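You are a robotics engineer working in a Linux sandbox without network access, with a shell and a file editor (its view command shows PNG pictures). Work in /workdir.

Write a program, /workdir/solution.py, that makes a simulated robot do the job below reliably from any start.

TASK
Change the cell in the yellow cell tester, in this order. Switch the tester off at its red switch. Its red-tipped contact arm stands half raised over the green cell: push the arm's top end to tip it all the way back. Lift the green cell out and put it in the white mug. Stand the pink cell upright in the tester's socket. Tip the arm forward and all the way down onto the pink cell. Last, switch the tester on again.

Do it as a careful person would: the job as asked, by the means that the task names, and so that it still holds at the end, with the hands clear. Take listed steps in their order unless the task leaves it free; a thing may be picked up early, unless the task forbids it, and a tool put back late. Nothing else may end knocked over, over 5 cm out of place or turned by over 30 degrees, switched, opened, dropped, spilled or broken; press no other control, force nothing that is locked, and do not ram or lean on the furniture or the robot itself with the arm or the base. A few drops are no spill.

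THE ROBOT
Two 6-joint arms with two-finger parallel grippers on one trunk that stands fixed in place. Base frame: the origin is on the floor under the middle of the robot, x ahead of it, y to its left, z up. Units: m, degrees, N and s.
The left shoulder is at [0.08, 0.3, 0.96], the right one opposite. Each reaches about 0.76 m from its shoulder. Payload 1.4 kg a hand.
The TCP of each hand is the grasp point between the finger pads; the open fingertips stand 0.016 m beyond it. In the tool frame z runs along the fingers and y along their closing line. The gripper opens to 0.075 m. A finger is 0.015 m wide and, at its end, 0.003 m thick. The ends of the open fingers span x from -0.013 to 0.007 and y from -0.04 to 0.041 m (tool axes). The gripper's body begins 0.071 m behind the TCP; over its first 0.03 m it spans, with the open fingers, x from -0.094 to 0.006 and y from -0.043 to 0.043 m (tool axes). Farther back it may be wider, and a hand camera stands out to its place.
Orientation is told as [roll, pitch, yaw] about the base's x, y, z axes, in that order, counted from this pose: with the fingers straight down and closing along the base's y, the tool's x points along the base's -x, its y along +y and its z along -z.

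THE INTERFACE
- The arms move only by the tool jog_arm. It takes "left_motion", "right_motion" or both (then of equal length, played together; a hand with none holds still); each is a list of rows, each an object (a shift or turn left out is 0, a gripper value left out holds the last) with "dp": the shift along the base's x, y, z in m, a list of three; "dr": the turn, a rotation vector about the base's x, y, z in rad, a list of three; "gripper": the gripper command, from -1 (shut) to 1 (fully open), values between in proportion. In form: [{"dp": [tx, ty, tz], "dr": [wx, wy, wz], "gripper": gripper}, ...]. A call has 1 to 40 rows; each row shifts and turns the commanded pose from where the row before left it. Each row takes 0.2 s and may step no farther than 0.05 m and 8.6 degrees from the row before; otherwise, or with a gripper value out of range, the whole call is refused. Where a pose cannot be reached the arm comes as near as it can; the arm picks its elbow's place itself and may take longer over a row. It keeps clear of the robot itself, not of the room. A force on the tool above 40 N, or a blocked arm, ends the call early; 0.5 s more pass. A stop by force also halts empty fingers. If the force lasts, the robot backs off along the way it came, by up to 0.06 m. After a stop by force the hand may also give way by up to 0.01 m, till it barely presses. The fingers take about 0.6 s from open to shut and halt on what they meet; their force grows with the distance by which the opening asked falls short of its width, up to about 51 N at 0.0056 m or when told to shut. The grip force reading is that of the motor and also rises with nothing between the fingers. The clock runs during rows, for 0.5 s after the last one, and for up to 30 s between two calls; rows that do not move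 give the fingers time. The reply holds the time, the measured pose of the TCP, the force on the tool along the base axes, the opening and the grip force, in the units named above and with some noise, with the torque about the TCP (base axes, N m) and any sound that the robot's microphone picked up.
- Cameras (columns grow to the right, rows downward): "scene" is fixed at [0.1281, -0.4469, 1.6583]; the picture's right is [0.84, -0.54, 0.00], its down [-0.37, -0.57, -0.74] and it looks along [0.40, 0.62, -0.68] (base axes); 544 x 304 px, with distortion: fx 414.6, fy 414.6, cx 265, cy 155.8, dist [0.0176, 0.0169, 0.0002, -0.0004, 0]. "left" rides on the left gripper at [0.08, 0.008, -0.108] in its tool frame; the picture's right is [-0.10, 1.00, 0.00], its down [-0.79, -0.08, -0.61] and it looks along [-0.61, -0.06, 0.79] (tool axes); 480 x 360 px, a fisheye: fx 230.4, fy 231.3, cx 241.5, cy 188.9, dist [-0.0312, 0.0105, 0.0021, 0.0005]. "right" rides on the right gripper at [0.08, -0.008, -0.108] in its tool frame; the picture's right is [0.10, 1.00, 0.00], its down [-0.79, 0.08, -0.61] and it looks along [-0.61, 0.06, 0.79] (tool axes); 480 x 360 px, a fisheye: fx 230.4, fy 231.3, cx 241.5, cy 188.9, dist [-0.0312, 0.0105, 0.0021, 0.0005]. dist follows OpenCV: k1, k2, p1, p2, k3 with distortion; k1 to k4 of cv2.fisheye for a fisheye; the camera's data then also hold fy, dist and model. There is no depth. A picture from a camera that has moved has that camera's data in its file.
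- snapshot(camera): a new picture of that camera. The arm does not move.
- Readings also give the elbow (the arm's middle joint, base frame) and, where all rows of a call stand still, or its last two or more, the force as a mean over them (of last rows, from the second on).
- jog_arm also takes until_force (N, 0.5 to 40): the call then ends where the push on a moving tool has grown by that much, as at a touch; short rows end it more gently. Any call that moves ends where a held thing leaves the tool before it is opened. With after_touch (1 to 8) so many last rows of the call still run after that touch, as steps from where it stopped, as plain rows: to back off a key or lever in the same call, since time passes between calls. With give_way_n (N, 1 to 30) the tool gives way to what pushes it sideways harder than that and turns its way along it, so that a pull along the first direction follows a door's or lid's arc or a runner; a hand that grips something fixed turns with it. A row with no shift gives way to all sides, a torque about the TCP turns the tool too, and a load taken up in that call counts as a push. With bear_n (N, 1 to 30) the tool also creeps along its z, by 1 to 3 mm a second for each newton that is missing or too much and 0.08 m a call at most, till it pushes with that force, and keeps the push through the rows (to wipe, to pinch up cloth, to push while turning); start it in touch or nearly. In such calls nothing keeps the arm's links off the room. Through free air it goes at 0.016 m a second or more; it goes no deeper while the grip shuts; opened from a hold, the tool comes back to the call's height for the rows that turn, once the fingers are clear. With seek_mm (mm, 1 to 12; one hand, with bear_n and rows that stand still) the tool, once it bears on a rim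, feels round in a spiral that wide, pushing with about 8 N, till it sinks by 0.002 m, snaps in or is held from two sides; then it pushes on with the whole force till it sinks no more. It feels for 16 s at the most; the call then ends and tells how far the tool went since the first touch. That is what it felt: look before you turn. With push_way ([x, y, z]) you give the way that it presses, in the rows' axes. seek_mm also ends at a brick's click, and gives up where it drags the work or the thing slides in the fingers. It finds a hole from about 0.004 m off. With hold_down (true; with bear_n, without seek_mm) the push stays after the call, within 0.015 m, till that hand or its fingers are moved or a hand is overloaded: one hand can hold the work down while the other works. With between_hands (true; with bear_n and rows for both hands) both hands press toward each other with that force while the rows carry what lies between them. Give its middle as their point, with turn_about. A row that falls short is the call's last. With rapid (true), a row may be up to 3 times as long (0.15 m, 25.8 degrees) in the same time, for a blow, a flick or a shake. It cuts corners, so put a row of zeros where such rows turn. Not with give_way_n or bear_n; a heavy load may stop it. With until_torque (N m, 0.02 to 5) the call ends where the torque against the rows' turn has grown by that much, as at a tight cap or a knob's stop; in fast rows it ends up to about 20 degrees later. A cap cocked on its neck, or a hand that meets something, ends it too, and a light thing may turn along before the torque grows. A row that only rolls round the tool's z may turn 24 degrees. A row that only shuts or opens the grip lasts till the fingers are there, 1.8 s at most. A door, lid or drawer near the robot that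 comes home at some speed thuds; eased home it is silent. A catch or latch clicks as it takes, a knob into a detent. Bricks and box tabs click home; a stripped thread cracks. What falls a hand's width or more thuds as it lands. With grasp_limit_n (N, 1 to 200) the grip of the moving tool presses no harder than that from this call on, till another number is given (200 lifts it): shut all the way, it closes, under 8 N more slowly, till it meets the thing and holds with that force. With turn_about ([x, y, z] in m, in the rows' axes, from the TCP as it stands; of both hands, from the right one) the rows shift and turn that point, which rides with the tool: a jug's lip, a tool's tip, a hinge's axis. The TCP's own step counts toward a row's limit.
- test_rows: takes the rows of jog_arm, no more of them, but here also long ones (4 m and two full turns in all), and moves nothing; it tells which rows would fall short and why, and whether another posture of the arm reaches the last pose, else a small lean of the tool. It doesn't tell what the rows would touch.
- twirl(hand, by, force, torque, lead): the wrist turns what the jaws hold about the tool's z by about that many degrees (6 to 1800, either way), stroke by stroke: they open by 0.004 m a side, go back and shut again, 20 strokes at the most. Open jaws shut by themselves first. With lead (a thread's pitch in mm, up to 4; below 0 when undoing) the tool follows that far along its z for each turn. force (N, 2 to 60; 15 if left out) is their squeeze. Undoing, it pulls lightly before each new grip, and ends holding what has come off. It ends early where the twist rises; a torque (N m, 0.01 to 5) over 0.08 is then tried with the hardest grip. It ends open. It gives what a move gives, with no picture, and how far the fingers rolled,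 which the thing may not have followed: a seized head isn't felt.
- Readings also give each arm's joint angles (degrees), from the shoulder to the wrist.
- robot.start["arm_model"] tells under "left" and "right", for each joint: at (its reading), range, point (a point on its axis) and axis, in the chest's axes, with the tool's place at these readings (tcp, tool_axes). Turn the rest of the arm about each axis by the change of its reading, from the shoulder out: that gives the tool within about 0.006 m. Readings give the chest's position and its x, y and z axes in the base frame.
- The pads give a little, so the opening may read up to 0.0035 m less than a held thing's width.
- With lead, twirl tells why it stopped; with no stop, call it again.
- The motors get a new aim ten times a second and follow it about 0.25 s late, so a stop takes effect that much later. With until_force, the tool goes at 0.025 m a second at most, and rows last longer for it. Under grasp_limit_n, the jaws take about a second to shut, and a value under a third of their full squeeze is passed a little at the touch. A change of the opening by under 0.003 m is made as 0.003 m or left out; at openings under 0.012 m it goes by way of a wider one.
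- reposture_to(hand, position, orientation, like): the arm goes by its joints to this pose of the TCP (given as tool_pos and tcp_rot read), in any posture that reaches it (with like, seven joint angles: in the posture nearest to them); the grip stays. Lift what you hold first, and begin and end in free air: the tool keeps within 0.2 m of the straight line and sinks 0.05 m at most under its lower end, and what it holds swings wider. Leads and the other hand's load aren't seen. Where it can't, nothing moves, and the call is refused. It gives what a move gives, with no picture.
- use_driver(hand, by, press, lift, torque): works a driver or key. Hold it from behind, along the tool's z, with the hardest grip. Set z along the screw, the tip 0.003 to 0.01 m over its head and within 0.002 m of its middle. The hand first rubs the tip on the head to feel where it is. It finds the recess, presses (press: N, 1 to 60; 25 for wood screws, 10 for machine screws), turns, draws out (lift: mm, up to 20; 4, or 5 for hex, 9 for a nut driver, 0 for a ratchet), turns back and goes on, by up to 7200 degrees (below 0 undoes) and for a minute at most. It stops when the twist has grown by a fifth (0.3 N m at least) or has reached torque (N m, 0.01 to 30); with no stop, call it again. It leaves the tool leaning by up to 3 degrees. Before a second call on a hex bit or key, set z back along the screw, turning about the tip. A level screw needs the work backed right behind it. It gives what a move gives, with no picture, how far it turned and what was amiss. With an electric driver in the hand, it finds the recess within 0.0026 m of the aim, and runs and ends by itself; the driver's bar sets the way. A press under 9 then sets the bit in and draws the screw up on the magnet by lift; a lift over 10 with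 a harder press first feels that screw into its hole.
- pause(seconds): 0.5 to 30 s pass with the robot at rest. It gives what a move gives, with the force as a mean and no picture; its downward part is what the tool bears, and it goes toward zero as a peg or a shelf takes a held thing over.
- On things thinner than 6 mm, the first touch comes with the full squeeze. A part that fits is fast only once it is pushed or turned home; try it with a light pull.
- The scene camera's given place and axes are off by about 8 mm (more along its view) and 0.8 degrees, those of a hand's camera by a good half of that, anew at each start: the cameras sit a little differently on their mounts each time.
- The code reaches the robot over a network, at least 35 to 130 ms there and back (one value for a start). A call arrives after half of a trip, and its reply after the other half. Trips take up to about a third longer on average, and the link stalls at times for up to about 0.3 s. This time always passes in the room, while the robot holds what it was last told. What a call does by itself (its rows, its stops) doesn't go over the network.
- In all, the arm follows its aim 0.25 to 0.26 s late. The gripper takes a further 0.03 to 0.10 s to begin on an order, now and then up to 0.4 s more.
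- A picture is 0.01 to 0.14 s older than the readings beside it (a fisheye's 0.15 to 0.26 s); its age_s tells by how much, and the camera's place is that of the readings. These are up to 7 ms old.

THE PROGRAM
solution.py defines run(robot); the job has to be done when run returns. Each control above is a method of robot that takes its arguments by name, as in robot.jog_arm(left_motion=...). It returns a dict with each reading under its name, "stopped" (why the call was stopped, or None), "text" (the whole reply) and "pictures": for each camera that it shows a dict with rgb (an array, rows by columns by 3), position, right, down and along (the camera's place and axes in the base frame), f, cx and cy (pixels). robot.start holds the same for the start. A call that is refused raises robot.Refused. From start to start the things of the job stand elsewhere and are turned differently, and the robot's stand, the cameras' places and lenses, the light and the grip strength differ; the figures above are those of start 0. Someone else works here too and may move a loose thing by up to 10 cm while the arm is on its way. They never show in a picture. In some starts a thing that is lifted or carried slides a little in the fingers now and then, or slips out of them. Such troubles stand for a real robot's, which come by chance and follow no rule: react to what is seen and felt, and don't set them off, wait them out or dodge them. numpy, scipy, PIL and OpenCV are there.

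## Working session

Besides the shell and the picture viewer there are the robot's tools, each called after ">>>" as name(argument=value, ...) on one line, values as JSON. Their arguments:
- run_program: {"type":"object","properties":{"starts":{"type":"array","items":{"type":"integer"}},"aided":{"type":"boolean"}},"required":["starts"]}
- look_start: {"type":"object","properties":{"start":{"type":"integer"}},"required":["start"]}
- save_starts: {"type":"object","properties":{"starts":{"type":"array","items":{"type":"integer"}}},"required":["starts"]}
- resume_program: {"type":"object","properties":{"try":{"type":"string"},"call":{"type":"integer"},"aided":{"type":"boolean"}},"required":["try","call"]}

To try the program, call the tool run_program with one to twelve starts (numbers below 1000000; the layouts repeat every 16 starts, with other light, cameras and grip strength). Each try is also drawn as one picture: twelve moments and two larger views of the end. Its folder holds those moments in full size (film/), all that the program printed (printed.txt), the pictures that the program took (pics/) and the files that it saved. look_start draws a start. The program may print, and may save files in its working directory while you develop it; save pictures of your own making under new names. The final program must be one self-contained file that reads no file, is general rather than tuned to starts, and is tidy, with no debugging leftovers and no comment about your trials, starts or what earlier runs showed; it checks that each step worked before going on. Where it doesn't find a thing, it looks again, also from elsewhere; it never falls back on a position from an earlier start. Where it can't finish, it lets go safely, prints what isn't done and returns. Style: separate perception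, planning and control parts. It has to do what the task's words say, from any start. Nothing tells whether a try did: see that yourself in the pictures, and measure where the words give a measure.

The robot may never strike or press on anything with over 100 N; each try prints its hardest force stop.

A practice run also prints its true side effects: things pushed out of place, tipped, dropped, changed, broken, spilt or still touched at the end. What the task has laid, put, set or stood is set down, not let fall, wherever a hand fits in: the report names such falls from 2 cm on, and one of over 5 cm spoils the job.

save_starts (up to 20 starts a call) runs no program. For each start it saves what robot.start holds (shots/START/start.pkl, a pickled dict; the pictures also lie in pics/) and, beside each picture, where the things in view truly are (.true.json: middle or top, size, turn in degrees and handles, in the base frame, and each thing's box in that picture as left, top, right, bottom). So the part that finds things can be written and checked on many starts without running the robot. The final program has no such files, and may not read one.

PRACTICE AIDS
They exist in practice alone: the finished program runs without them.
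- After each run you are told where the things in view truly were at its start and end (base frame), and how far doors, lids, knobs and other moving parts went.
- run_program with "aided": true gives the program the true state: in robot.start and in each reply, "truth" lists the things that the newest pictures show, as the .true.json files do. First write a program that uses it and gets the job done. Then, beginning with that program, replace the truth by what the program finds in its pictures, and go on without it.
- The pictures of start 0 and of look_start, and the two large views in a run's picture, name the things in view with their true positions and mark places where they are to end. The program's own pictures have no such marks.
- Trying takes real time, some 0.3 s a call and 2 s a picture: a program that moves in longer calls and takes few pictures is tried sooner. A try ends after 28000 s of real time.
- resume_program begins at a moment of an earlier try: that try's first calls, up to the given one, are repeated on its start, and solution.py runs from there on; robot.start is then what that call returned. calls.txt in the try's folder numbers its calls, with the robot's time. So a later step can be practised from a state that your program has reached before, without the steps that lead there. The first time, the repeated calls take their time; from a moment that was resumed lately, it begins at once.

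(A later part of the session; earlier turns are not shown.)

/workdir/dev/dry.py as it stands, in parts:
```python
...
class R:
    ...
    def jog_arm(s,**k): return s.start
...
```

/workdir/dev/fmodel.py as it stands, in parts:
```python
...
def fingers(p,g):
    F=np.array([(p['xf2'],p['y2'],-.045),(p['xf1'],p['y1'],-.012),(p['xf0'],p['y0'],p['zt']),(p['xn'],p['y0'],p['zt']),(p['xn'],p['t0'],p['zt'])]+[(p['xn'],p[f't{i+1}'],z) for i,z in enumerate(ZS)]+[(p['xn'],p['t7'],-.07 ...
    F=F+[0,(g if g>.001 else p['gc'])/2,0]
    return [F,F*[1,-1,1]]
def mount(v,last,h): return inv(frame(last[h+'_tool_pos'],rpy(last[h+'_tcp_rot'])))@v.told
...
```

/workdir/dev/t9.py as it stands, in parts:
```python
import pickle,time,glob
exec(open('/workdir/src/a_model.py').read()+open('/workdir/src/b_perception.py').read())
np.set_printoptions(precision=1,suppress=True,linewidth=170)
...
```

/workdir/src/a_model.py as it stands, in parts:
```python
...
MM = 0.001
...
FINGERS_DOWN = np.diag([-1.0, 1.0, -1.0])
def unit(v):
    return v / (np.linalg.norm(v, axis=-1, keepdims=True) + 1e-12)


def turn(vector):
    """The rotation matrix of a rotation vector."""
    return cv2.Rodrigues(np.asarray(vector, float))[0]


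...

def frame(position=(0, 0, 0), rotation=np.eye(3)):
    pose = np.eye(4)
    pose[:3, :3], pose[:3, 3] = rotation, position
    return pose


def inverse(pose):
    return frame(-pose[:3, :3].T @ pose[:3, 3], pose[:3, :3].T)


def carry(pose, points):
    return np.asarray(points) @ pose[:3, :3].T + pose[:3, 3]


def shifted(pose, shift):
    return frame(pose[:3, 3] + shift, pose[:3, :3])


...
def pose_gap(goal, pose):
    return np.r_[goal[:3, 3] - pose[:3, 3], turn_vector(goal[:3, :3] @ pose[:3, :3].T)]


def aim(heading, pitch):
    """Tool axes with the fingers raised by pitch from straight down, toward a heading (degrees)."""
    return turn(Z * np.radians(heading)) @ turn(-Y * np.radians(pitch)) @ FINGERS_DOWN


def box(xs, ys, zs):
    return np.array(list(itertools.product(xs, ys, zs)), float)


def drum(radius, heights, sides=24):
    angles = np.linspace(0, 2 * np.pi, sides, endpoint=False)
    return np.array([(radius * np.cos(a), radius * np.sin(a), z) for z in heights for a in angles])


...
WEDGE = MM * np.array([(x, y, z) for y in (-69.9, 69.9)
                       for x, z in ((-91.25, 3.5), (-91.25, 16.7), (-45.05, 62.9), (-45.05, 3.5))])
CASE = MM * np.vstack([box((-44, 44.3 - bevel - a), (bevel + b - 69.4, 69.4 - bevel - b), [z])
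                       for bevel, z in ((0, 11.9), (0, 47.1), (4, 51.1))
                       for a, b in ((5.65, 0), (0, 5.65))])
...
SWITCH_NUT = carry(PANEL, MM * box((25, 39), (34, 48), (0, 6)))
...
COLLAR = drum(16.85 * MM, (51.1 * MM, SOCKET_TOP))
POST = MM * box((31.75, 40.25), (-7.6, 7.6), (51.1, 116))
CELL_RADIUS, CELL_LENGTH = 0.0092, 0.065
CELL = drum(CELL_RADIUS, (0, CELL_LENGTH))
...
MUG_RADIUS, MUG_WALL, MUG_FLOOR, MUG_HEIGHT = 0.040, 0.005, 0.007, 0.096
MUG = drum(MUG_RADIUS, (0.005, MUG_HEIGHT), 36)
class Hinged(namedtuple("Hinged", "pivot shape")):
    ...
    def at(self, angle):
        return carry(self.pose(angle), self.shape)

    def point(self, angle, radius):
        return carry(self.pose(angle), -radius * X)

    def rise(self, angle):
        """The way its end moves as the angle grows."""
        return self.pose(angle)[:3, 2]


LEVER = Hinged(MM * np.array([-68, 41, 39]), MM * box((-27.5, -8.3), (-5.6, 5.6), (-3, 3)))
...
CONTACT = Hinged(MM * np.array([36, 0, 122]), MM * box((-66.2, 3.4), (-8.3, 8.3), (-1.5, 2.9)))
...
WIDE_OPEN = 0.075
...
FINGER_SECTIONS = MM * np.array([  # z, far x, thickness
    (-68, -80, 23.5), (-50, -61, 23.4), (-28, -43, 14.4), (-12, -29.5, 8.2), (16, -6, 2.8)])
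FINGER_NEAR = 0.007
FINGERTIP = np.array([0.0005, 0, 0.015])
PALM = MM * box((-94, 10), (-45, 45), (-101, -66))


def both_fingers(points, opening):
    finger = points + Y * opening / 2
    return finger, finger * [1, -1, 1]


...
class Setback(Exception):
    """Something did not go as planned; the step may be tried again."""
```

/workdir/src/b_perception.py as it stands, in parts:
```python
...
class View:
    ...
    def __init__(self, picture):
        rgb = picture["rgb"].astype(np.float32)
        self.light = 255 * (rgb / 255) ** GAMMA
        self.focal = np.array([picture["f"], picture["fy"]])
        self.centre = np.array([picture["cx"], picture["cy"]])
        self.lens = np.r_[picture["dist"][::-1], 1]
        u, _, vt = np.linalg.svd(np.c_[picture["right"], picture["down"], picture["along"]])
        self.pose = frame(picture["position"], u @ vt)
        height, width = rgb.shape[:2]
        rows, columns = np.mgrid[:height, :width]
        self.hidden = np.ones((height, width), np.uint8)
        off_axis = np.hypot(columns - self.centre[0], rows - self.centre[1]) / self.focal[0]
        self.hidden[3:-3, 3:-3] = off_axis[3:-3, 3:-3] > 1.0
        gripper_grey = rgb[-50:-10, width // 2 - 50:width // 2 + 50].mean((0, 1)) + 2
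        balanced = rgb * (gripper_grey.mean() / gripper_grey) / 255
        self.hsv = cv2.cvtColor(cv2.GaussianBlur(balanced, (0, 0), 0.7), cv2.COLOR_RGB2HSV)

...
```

View /workdir/my/m.png

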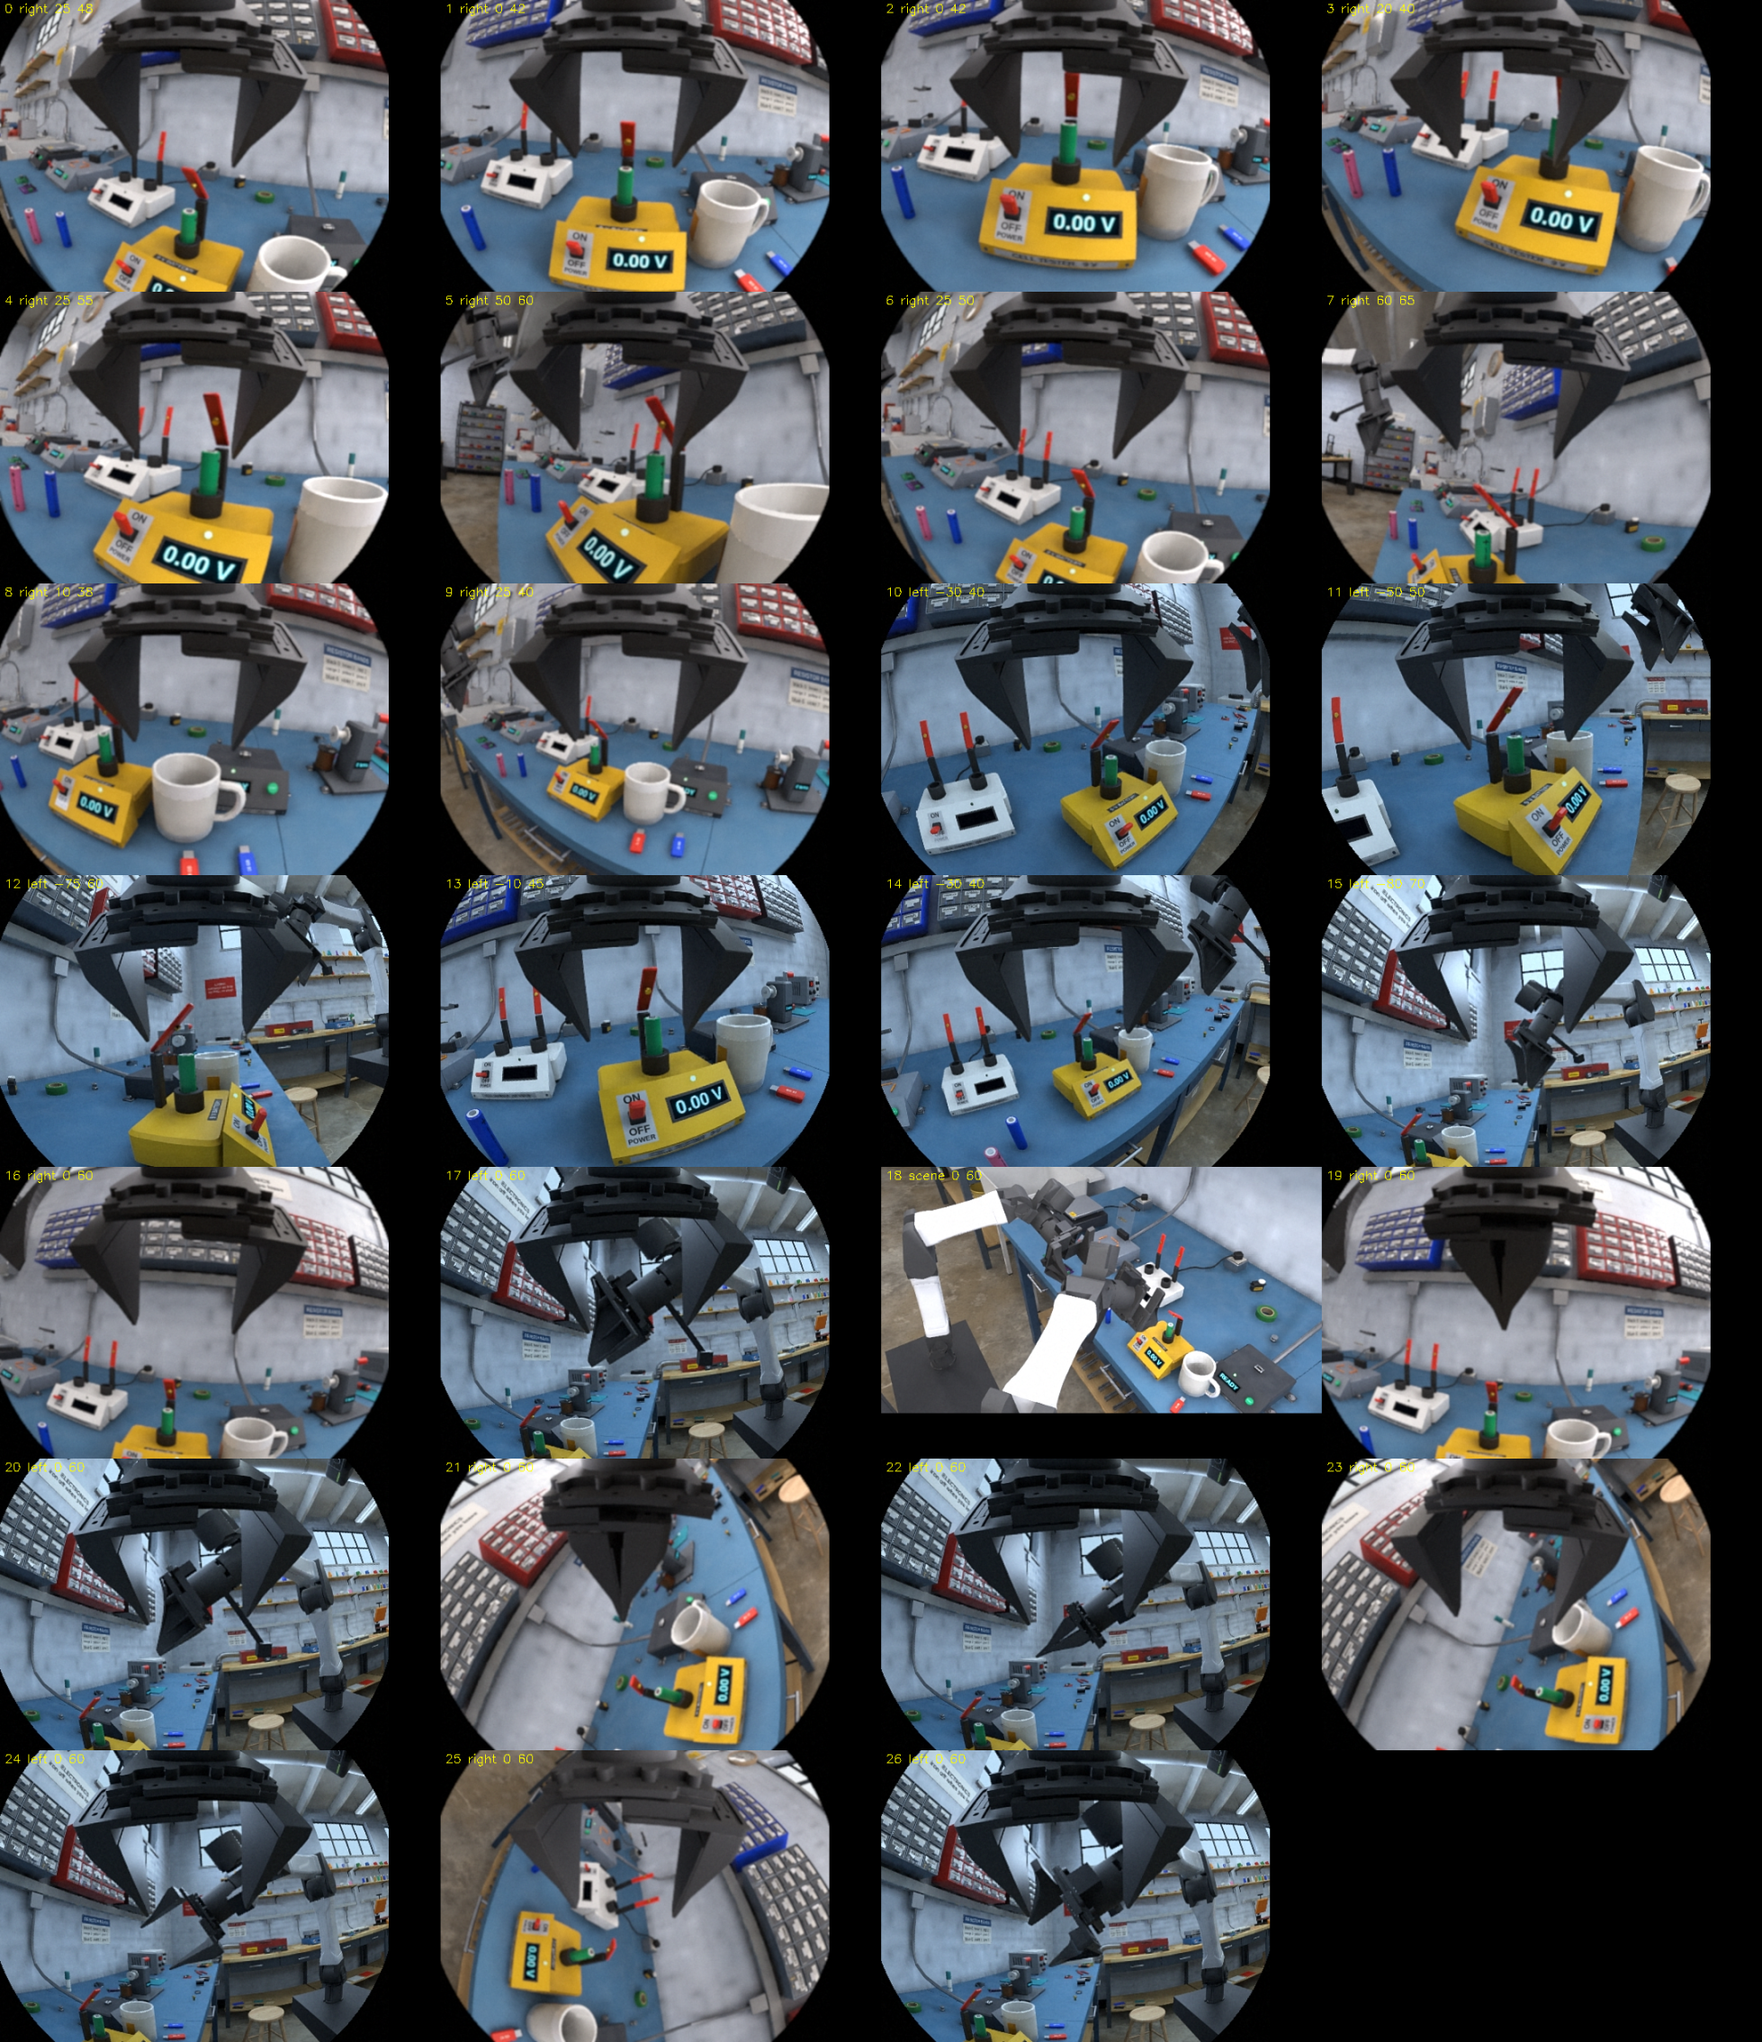

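```bash
cd /workdir; cat > src/c_planning.py <<'E'

# ------------------------------------------------------------------------------------ planning

ELBOW, STRETCHED = 2, np.radians(27)
LEVERAGE = np.array([0.55, 0.55, 0.4, 0.25, 0.25, 0.25])  # metres of travel for a radian of a joint
ROOMY = 0.018


class Linkage:
    """An arm's joints. Its true tool pose in the work frame is base @ reading @ wrist."""

    def __init__(self, start, side):
        model = start["arm_model"][side]
        chest = frame(start["chest position"], np.transpose(start["chest axes"]))
        self.used = np.linalg.norm(model["axis"], axis=1) > 0.5
        self.rest = np.radians(model["at"])[self.used]
        self.low, self.high = np.radians(model["range"])[self.used].T
        self.points = carry(chest, model["point"])[self.used]
        self.axes = unit(np.array(model["axis"])[self.used] @ chest[:3, :3].T)
        self.rest_tool = chest @ frame(model["tcp"], squared_up(np.transpose(model["tool_axes"])))
        self.base, self.wrist = np.eye(4), np.eye(4)

    def forward(self, joints, point=np.zeros(3)):
        """The tool's pose, and how a point of the tool shifts and turns with each joint."""
        pose, points, axes = self.base, [], []
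        for on_axis, axis, angle in zip(self.points, self.axes, joints - self.rest):
            points.append(carry(pose, on_axis))
            axes.append(pose[:3, :3] @ axis)
            rotation = turn(axis * angle)
            pose = pose @ frame(on_axis - rotation @ on_axis, rotation)
        tool = pose @ self.rest_tool @ self.wrist
        return tool, np.c_[np.cross(axes, carry(tool, point) - points), axes].T

    def tool(self, joints):
        return self.forward(joints)[0]

    def reading(self, joints):
        return inverse(self.base) @ self.tool(joints) @ inverse(self.wrist)

    def solve(self, goal, joints):
        """The joints that give a tool pose, starting from the given ones; None if out of reach."""
        weight = np.repeat([1, 0.2], 3)
        for _ in range(30):
            tool, jacobian = self.forward(joints)
            gap, jacobian = pose_gap(goal, tool) * weight, jacobian * weight[:, None]
            if np.linalg.norm(gap) < 2e-5:
                return joints
            step = np.linalg.solve(jacobian.T @ jacobian + 2e-5 * np.eye(6), jacobian.T @ gap)
            joints = np.clip(joints + step / max(1, np.abs(step).max() / 0.35), self.low, self.high)
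        return None

    def slack(self, goal):
        """How many degrees the joints stay from their ends at a pose; below 0 if out of reach."""
        joints = self.solve(goal, self.rest)
        if joints is None:
            return -1.0
        return np.degrees(min(*(joints - self.low), *(self.high - joints), joints[ELBOW] - STRETCHED))

    def calibrate(self, joints, tool):
        """Take note that these joints truly give this tool pose."""
        believed = self.tool(joints)
        self.base = shifted(self.base, tool[:3, 3] - believed[:3, 3])
        self.wrist = self.wrist @ frame(rotation=believed[:3, :3].T @ tool[:3, :3])

    def heading_to(self, point):
        x, y, _ = point - carry(self.base, self.points[0])
        return np.degrees(np.arctan2(y, x))


def spaced(low, high, pitch):
    return np.linspace(low, high, int((high - low) / pitch) + 2)


def finger_cloud(opening):
    z, far, thick = FINGER_SECTIONS.T
    finger = np.vstack([
        box(spaced(np.interp(level, z, far), FINGER_NEAR, 0.004 + 0.12 * (z[-1] - level)),
            (0, np.interp(level, z, thick)), [level])
        for level in z[-1] - np.linspace(0, 1, 19) ** 1.4 * np.ptp(z)])
    return np.vstack(both_fingers(finger, opening))


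def hand_cloud(opening, mount, load=None):
    """Points all over a hand and the cell that it holds, in the tool frame."""
    (x0, y0, z0), (x1, y1, z1) = PALM.min(0), PALM.max(0)
    camera = mount[:3, 3] - 0.009 * mount[:3, 2]
    solids = [finger_cloud(opening), box(spaced(x0, x1, 0.015), spaced(y0, y1, 0.015), (z0, z1)),
              drum(MOTOR_RADIUS, np.linspace(*MOTOR_SPAN, 6), 12) + MOTOR_AXIS,
              camera + CAMERA_RADIUS * unit(box(*[(-1, 0, 1)] * 3)),
              np.linspace(camera, [x1, 0, camera[2] - 0.012], 8)]
    if load is not None:
        solids.append(carry(load, drum(CELL_RADIUS, np.linspace(0, CELL_LENGTH, 8), 10)))
    return np.vstack(solids)


def faces(solid, swell=0.0):
    return np.unique(ConvexHull(solid).equations.round(5), axis=0) - [0, 0, 0, swell]


def distance(points, planes):
    """How far points are at least from a convex solid; below 0 inside it."""
    return (points @ planes[:, :3].T + planes[:, 3]).max(-1)


class Obstacles:
    """The bench and what stands on it, but for the things that the hand is meant to touch."""

    def __init__(self, bench, other_hand, but=()):
        solids = {"wedge": WEDGE, "case": CASE, "nut": SWITCH_NUT, "collar": COLLAR, "post": POST,
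                  "lever": LEVER.at(bench.lever), "contact": CONTACT.at(bench.contact),
                  **{colour: carry(foot, CELL) for colour, foot in bench.cells.items()}}
        if bench.mug is not None:
            solids["mug"] = MUG + bench.mug
        self.solids = [faces(solid) for name, solid in solids.items() if name not in but]
        self.solids += [faces(other_hand, 0.025), np.array([[0, 0, 1.0, 0]])]

    def room(self, tool, cloud):
        points = carry(tool, cloud)
        return min(distance(points, planes).min() for planes in self.solids)


def plan_route(linkage, start, goal, cloud, obstacles):
    """Joint positions that lead round the obstacles from the joints start to the joints goal."""
    ends = [linkage.tool(joints) for joints in (start, goal)]
    end_room = [obstacles.room(tool, cloud) for tool in ends]

    def tightness(path):
        worst = 0.0
        for a, b in zip([start, *path], path):
            for joints in np.linspace(a, b, int(np.linalg.norm((b - a) * LEVERAGE) / 0.015) + 2):
                tool = linkage.tool(joints)
                wanted = min(ROOMY, *(room + 0.25 * np.linalg.norm(tool[:3, 3] - end[:3, 3]) - MM
                                      for room, end in zip(end_room, ends)))
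                worst = max(worst, wanted - obstacles.room(tool, cloud))
        return worst

    def detours():
        yield [goal]
        for size, (up, back) in itertools.product((0.04, 0.08, 0.13), ((1, 0), (0.7, 0.7), (0.2, 1))):
            leave, arrive = (linkage.solve(shifted(tool, size * (up * Z - back * X)), joints)
                             for tool, joints in zip(ends, (start, goal)))
            for vias in ([leave], [arrive], [leave, arrive]):
                if all(via is not None for via in vias):
                    yield vias + [goal]

    best, least = None, ROOMY / 2
    for path in detours():
        tight = tightness(path)
        if tight < least:
            best, least = path, tight
        if tight <= 0:
            break
    if best is None:
        raise Setback("there is no free way for the hand")
    return best


def rate(linkage, poses, cloud, obstacles, roomy=ROOMY):
    """How well a hand can take up poses: at best 2, and None if it cannot."""
    room = min(obstacles.room(tool, cloud) for tool in poses)
    slack = min(linkage.slack(tool) for tool in poses) if room > 0.002 else -1
    return min(room / roomy, 1) + min(slack / 12, 1) if slack > 1 else None


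def best_of(options, rating):
    """Of (cost, option) pairs, the option whose rating exceeds its cost by most."""
    best, merit = None, -np.inf
    for cost, option in sorted(options, key=lambda pair: pair[0]):
        if 2 - cost <= merit:
            break
        value = rating(option)
        if value is not None and value - cost > merit:
            best, merit = option, value - cost
    if best is None:
        raise Setback("no hand can get there")
    return best


def stances(heading, pitch, swing=30, cost=0.0):
    """Tool axes round a preferred heading and pitch, each with a cost."""
    return [(cost + abs(h) / 80 + abs(p - pitch) / 50, aim(heading + h, p))
            for h in range(-swing, swing + 1, 10) for p in range(20, 91, 5)]


def lookout(target, rotation, mount, reach):
    """The tool pose whose camera has a target in the clear, below the fingers."""
    sight = unit(Z - 0.27 * X)
    return frame(target - rotation @ (mount[:3, 3] + reach * sight), rotation)


def touching(part, angle, radius, rotation, way):
    """The pose in which shut fingertips that come along way just meet a hinged part."""
    tool = frame(part.point(angle, radius) - rotation @ FINGERTIP, rotation)
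    backs = np.arange(0.04, 0, -0.0005)
    points = carry(tool, finger_cloud(0)) - backs[:, None, None] * way
    meets = distance(points, faces(part.at(angle))).min(1) < 0
    return shifted(tool, -backs[meets.argmax() if meets.any() else -1] * way)


def stroke(part, start, end, radius, rotation, straight=False):
    """The poses in which shut fingertips run up to a hinged part and push it from start to end."""
    angles = np.linspace(start, end, int(abs(end - start) / 15) + 2)
    ways = [np.sign(end - start) * part.rise(angles.mean() if straight else a) for a in angles]
    poses = [touching(part, a, radius, rotation, way) for a, way in zip(angles, ways)]
    return [shifted(poses[0], -0.009 * ways[0]), *poses], ways[-1]


def lowest_in_mug(mug, rotation, cloud, margin=0.0035):
    """The lowest pose, straight down from above, for a hand that brings a cell into the mug."""
    points, ahead = cloud @ rotation.T, unit(rotation[:3, 2] * [1, 1, 0])
    offsets = np.arange(-0.01, 0.025, 0.001)[:, None] * ahead
    radius = np.linalg.norm((points + offsets[:, None])[..., :2], axis=2)
    over_rim = np.abs(radius - MUG_RADIUS + MUG_WALL / 2) < MUG_WALL / 2 + margin
    bottom = np.where(over_rim, MUG_HEIGHT + margin / 2, MUG_FLOOR)
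    heights = (bottom - points[:, 2]).max(1)
    middle = int(np.median(np.flatnonzero(heights < heights.min() + 0.0005)))
    return frame(mug * [1, 1, 0] + offsets[middle] + heights[middle] * Z, rotation)
E
cat > src/d_control.py <<'E'

# ------------------------------------------------------------------------------------- control

FAST, SLOW, CREEP = 0.16, 0.06, 0.025  # m/s
FRICTION = np.radians([0.25, 0.8, 0.5, 0.45, 0.4, 0.4])  # how far a joint trails its aim, at first
SLIP = np.radians(0.15)  # how unevenly a joint comes loose
STILL = {"dp": [0, 0, 0]}


def within(across, height, angle):
    """A tolerance for a pose, from millimetres and degrees."""
    return np.r_[MM * np.array([across, across, height]), np.radians([angle] * 3)]


class Arm:
    """Drives one soft arm: each joint is led by as much as it has been found to trail."""

    def __init__(self, robot, side):
        self.robot, self.side = robot, side
        self.linkage = Linkage(robot.start, side)
        self.mount = None
        self.load = None  # the pose of a held cell's foot in the tool frame
        self.lead = np.array([-FRICTION, FRICTION])
        self.read(robot.start)
        self.aim, self.command = self.joints, self.linkage.reading(self.joints)

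    @property
    def tool(self):
        return self.linkage.tool(self.joints)

    def cloud(self, opening=None):
        return hand_cloud(self.opening if opening is None else opening, self.mount, self.load)

    def read(self, reply):
        def value(name):
            return np.array(reply[f"{self.side}_{name}"])

        rotation = Rotation.from_euler("xyz", value("tcp_rot"), degrees=True).as_matrix()
        tool = self.linkage.base @ frame(value("tool_pos"), rotation @ FINGERS_DOWN) @ self.linkage.wrist
        rough = np.radians(value("joint angles"))[self.linkage.used]
        fine = self.linkage.solve(tool, rough)
        self.joints = rough if fine is None else fine
        self.opening = float(value("opening"))
        self.force = self.linkage.base[:3, :3] @ value("wrist_force")

    def jog(self, rows, **options):
        for first in range(0, len(rows), 40):
            reply = self.robot.jog_arm(**{f"{self.side}_motion": rows[first:first + 40]}, **options)
            self.read(reply)
            if reply["stopped"] or any("out of reach" in key for key in reply):
                self.aim, self.command = self.joints, self.linkage.reading(self.joints)
                raise Setback(f"the {self.side} arm was stopped ({reply['stopped'] or 'out of reach'})")

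    def send(self, aims):
        rows = []
        for self.aim in aims:
            pose = self.linkage.reading(self.aim)
            gap, self.command = pose_gap(pose, self.command), pose
            count = int(max(np.linalg.norm(gap[:3]) / 0.045, np.linalg.norm(gap[3:]) / 0.14)) + 1
            rows += [{"dp": (gap[:3] / count).tolist(), "dr": (gap[3:] / count).tolist()}] * count
        self.jog(rows + [STILL])

    def grip(self, opening, force=25):
        self.jog([{"gripper": 2 * opening / WIDE_OPEN - 1}], grasp_limit_n=force)
        self.jog([STILL])

    def follow(self, path, speed, free=True):
        """Go through joint positions. Where the way is free, learn from where the joints end."""
        path = np.array([self.joints, *path])
        length = np.r_[0, np.cumsum(np.linalg.norm(np.diff(path, axis=0) * LEVERAGE, axis=1))]
        time = np.linspace(0, 1, int(1.5 * length[-1] / (0.2 * speed)) + 2)
        places = length[-1] * time ** 2 * (3 - 2 * time)
        steps = np.array([np.interp(places, length, joint) for joint in path.T]).T
        way, aims = np.zeros(6), []
        for before, after in zip(steps, steps[1:]):
            way = np.clip(way + (after - before) / (SLIP / 2), -1, 1)
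            aims.append(after + ((1 - way) * self.lead[0] + (1 + way) * self.lead[1]) / 2)
        self.send(aims)
        if free:
            short = np.clip(path[-1] - self.joints, -0.02, 0.02)
            self.lead += 0.6 * short * np.clip([0.6 - 0.4 * way, 0.6 + 0.4 * way], 0, 1)

    def joints_for(self, goal, near=None):
        joints = self.linkage.solve(goal, self.joints if near is None else near)
        if joints is None:
            raise Setback(f"a pose is out of the {self.side} arm's reach")
        return joints

    def slide(self, poses, speed=SLOW, free=True):
        """Move the tool through poses along straight lines."""
        path, start = [self.joints], self.tool
        for goal in poses:
            gap = pose_gap(goal, start)
            for part in np.linspace(0, 1, int(np.linalg.norm(gap[:3]) / 0.012) + 2)[1:, None] * gap:
                pose = frame(start[:3, 3] + part[:3], turn(part[3:]) @ start[:3, :3])
                path.append(self.joints_for(pose, path[-1]))
            start = goal
        self.follow(path[1:], speed, free)

    def settle(self, goal, tolerance, point=np.zeros(3)):
        """Bring a point of the tool within tolerance, each time by the joints that promise most."""
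        for _ in range(7):
            tool, jacobian = self.linkage.forward(self.joints, point)
            gap = pose_gap(goal @ frame(point), tool @ frame(point)) / tolerance
            if np.abs(gap).max() < 1:
                return
            options = []
            for chosen in list(itertools.product((0, 1), repeat=6))[1:]:
                effect = jacobian / tolerance[:, None] * chosen
                step = np.linalg.solve(effect.T @ effect + 100 * np.eye(6), effect.T @ gap)
                options.append((np.sum((gap - effect @ step) ** 2) + np.sum((effect * SLIP) ** 2), step))
            self.follow([self.joints + min(options, key=lambda option: option[0])[1]], CREEP)

    def press(self, goal, way, most):
        """Push on along way till the tool is at the goal or bears with most newtons more."""
        target, force = self.joints_for(goal), self.force
        for _ in range(10):
            gap = pose_gap(goal, self.tool)[:3]
            if gap @ way < 0.0007 or (force - self.force) @ way > most:
                return
            self.send([self.aim + (target - self.joints) * min(0.8, 0.005 / np.linalg.norm(gap))])
E
python3 - <<'E'
import re
p='/workdir/src/a_model.py'; s=open(p).read()
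s=s.replace('''def frame(position''','''def squared_up(matrix):
    u, _, vt = np.linalg.svd(matrix)
    return u @ vt


def frame(position''')
s=s.replace('''PALM = MM * box((-94, 10), (-45, 45), (-101, -66))
''','''PALM = MM * box((-94, 10), (-45, 45), (-101, -66))
MOTOR_AXIS, MOTOR_RADIUS, MOTOR_SPAN = -0.043 * X, 0.033, (-0.27, -0.1)
CAMERA_RADIUS = 0.022
''')
open(p,'w').write(s)
p='/workdir/src/b_perception.py'; s=open(p).read()
s=s.replace('''        u, _, vt = np.linalg.svd(np.c_[picture["right"], picture["down"], picture["along"]])
        self.pose = frame(picture["position"], u @ vt)
''','''        self.pose = frame(picture["position"],
                          squared_up(np.c_[picture["right"], picture["down"], picture["along"]]))
''')
open(p,'w').write(s)
E
grep -n "out of reach" -r runs/*/printed.txt | head -3; python3 - <<'E'
import pickle
st,L=pickle.load(open('/workdir/runs/003_start0/log.pkl','rb'))
r=L[3][3]; print(r['text'][:1500]); print(L[3][2]['text'][:600]); print({k:v for k,v in L[3][2]['pictures']['right'].items() if k!='rgb'}); print(type(r.get('truth')), str(r.get('truth'))[:500])
E
```

```text
runs/002_start0/printed.txt:21:right hand out of reach, approached as far as the arm can: row 5 (row 5: joint 4 at its end (1 is at the shoulder); short by 0.014 m and 0.0 degrees)
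runs/002_start0/printed.txt:25:dict_keys(['stopped', 'text', 'time', 'left_tool_pos', 'left_tcp_rot', 'left_wrist_force', 'left_wrist_torque', 'left_opening', 'left_grip_force', 'left_joint angles', 'left_elbow', 'right_tool_pos', 'right_tcp_rot', 'right_wrist_force', 'right_wrist_torque', 'right_opening', 'right_grip_force', 'right_joint angles', 'right_elbow', 'right hand out of reach, approached as far as the arm can', "right joints allow a turn about the tool's z of", 'chest position', 'chest axes', 'truth', 'pictures'])
time: 19.6
left_tool_pos: [0.4197, 0.2995, 1.0572]
left_tcp_rot: [-0.1, -29.0, -0.1]
left_wrist_force: [1.9, 0.5, 0.4]
left_mean force: [1.74, -0.43, 0.42]
left_wrist_torque: [-0.04, 0.03, 0.02]
left_opening: 0.0751
left_grip_force: 0.1
left_joint angles: [0.0, 3.9, 0.0, 84.9, 62.2, 89.9, -0.1]
left_elbow: [0.0979, 0.3001, 1.2231]
right_tool_pos: [0.5508, -0.0018, 0.963]
right_tcp_rot: [-0.2, -39.3, 19.5]
right_wrist_force: [5.8, 2.3, 1.9]
right_mean force: [7.44, 5.53, 2.07]
right_wrist_torque: [-0.05, 0.04, -0.05]
right_opening: 0.0751
right_grip_force: 0.0
right_joint angles: [33.0, 45.6, 0.0, 50.6, 45.2, 98.7, 10.5]
right_elbow: [0.2349, -0.1861, 1.1449]
right joints allow a turn about the tool's z of: [110.0, -130.0]
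chest position: [0.0001, 0.0, 0.96]
chest axes: [[1.0, 0.0, 0.0], [0.0, 1.0, 0.0], [0.0, 0.0, 1.0]]
taken
{'position': array([ 0.4307, -0.0527,  0.9953]), 'right': array([-0.4027,  0.9131, -0.0644]), 'down': array([0.182 , 0.1488, 0.972 ]), 'along': array([ 0.897 ,  0.3797, -0.2261]), 'f': 230.4, 'cx': 241.5, 'cy': 188.9, 'fy': 231.3, 'dist': array([-0.0312,  0.0105,  0.0021,  0.0005]), 'model': 'fisheye', 'age_s': 0.213}
<class 'list'> [{'name': 'cell tester power switch', 'centre': [0.556, 0.011, 0.914], 'handles': [[0.554, 0.011, 0.918]], 'moves': 'turns', 'axis': [0.0, 1.0, 0.0], 'pivot': [0.562, 0.011, 0.899], 'now': 44.0, 'shut_open': [0.0, 44.0]}, {'name': 'cell tester contact arm', 'centre': [0.644, -0.03, 1.004], 'handles': [[0.625, -0.03, 1.023]], 'moves': 'turns', 'axis': [0.0, 1.0, 0.0], 'pivot': [0.666, -0.03, 0.982], 'now': 44.9, 'shut_open': [0.0, 100.0]}, {'name': 'lithium cell', 'centre': [0.63, -0.03, 0.943], 
```

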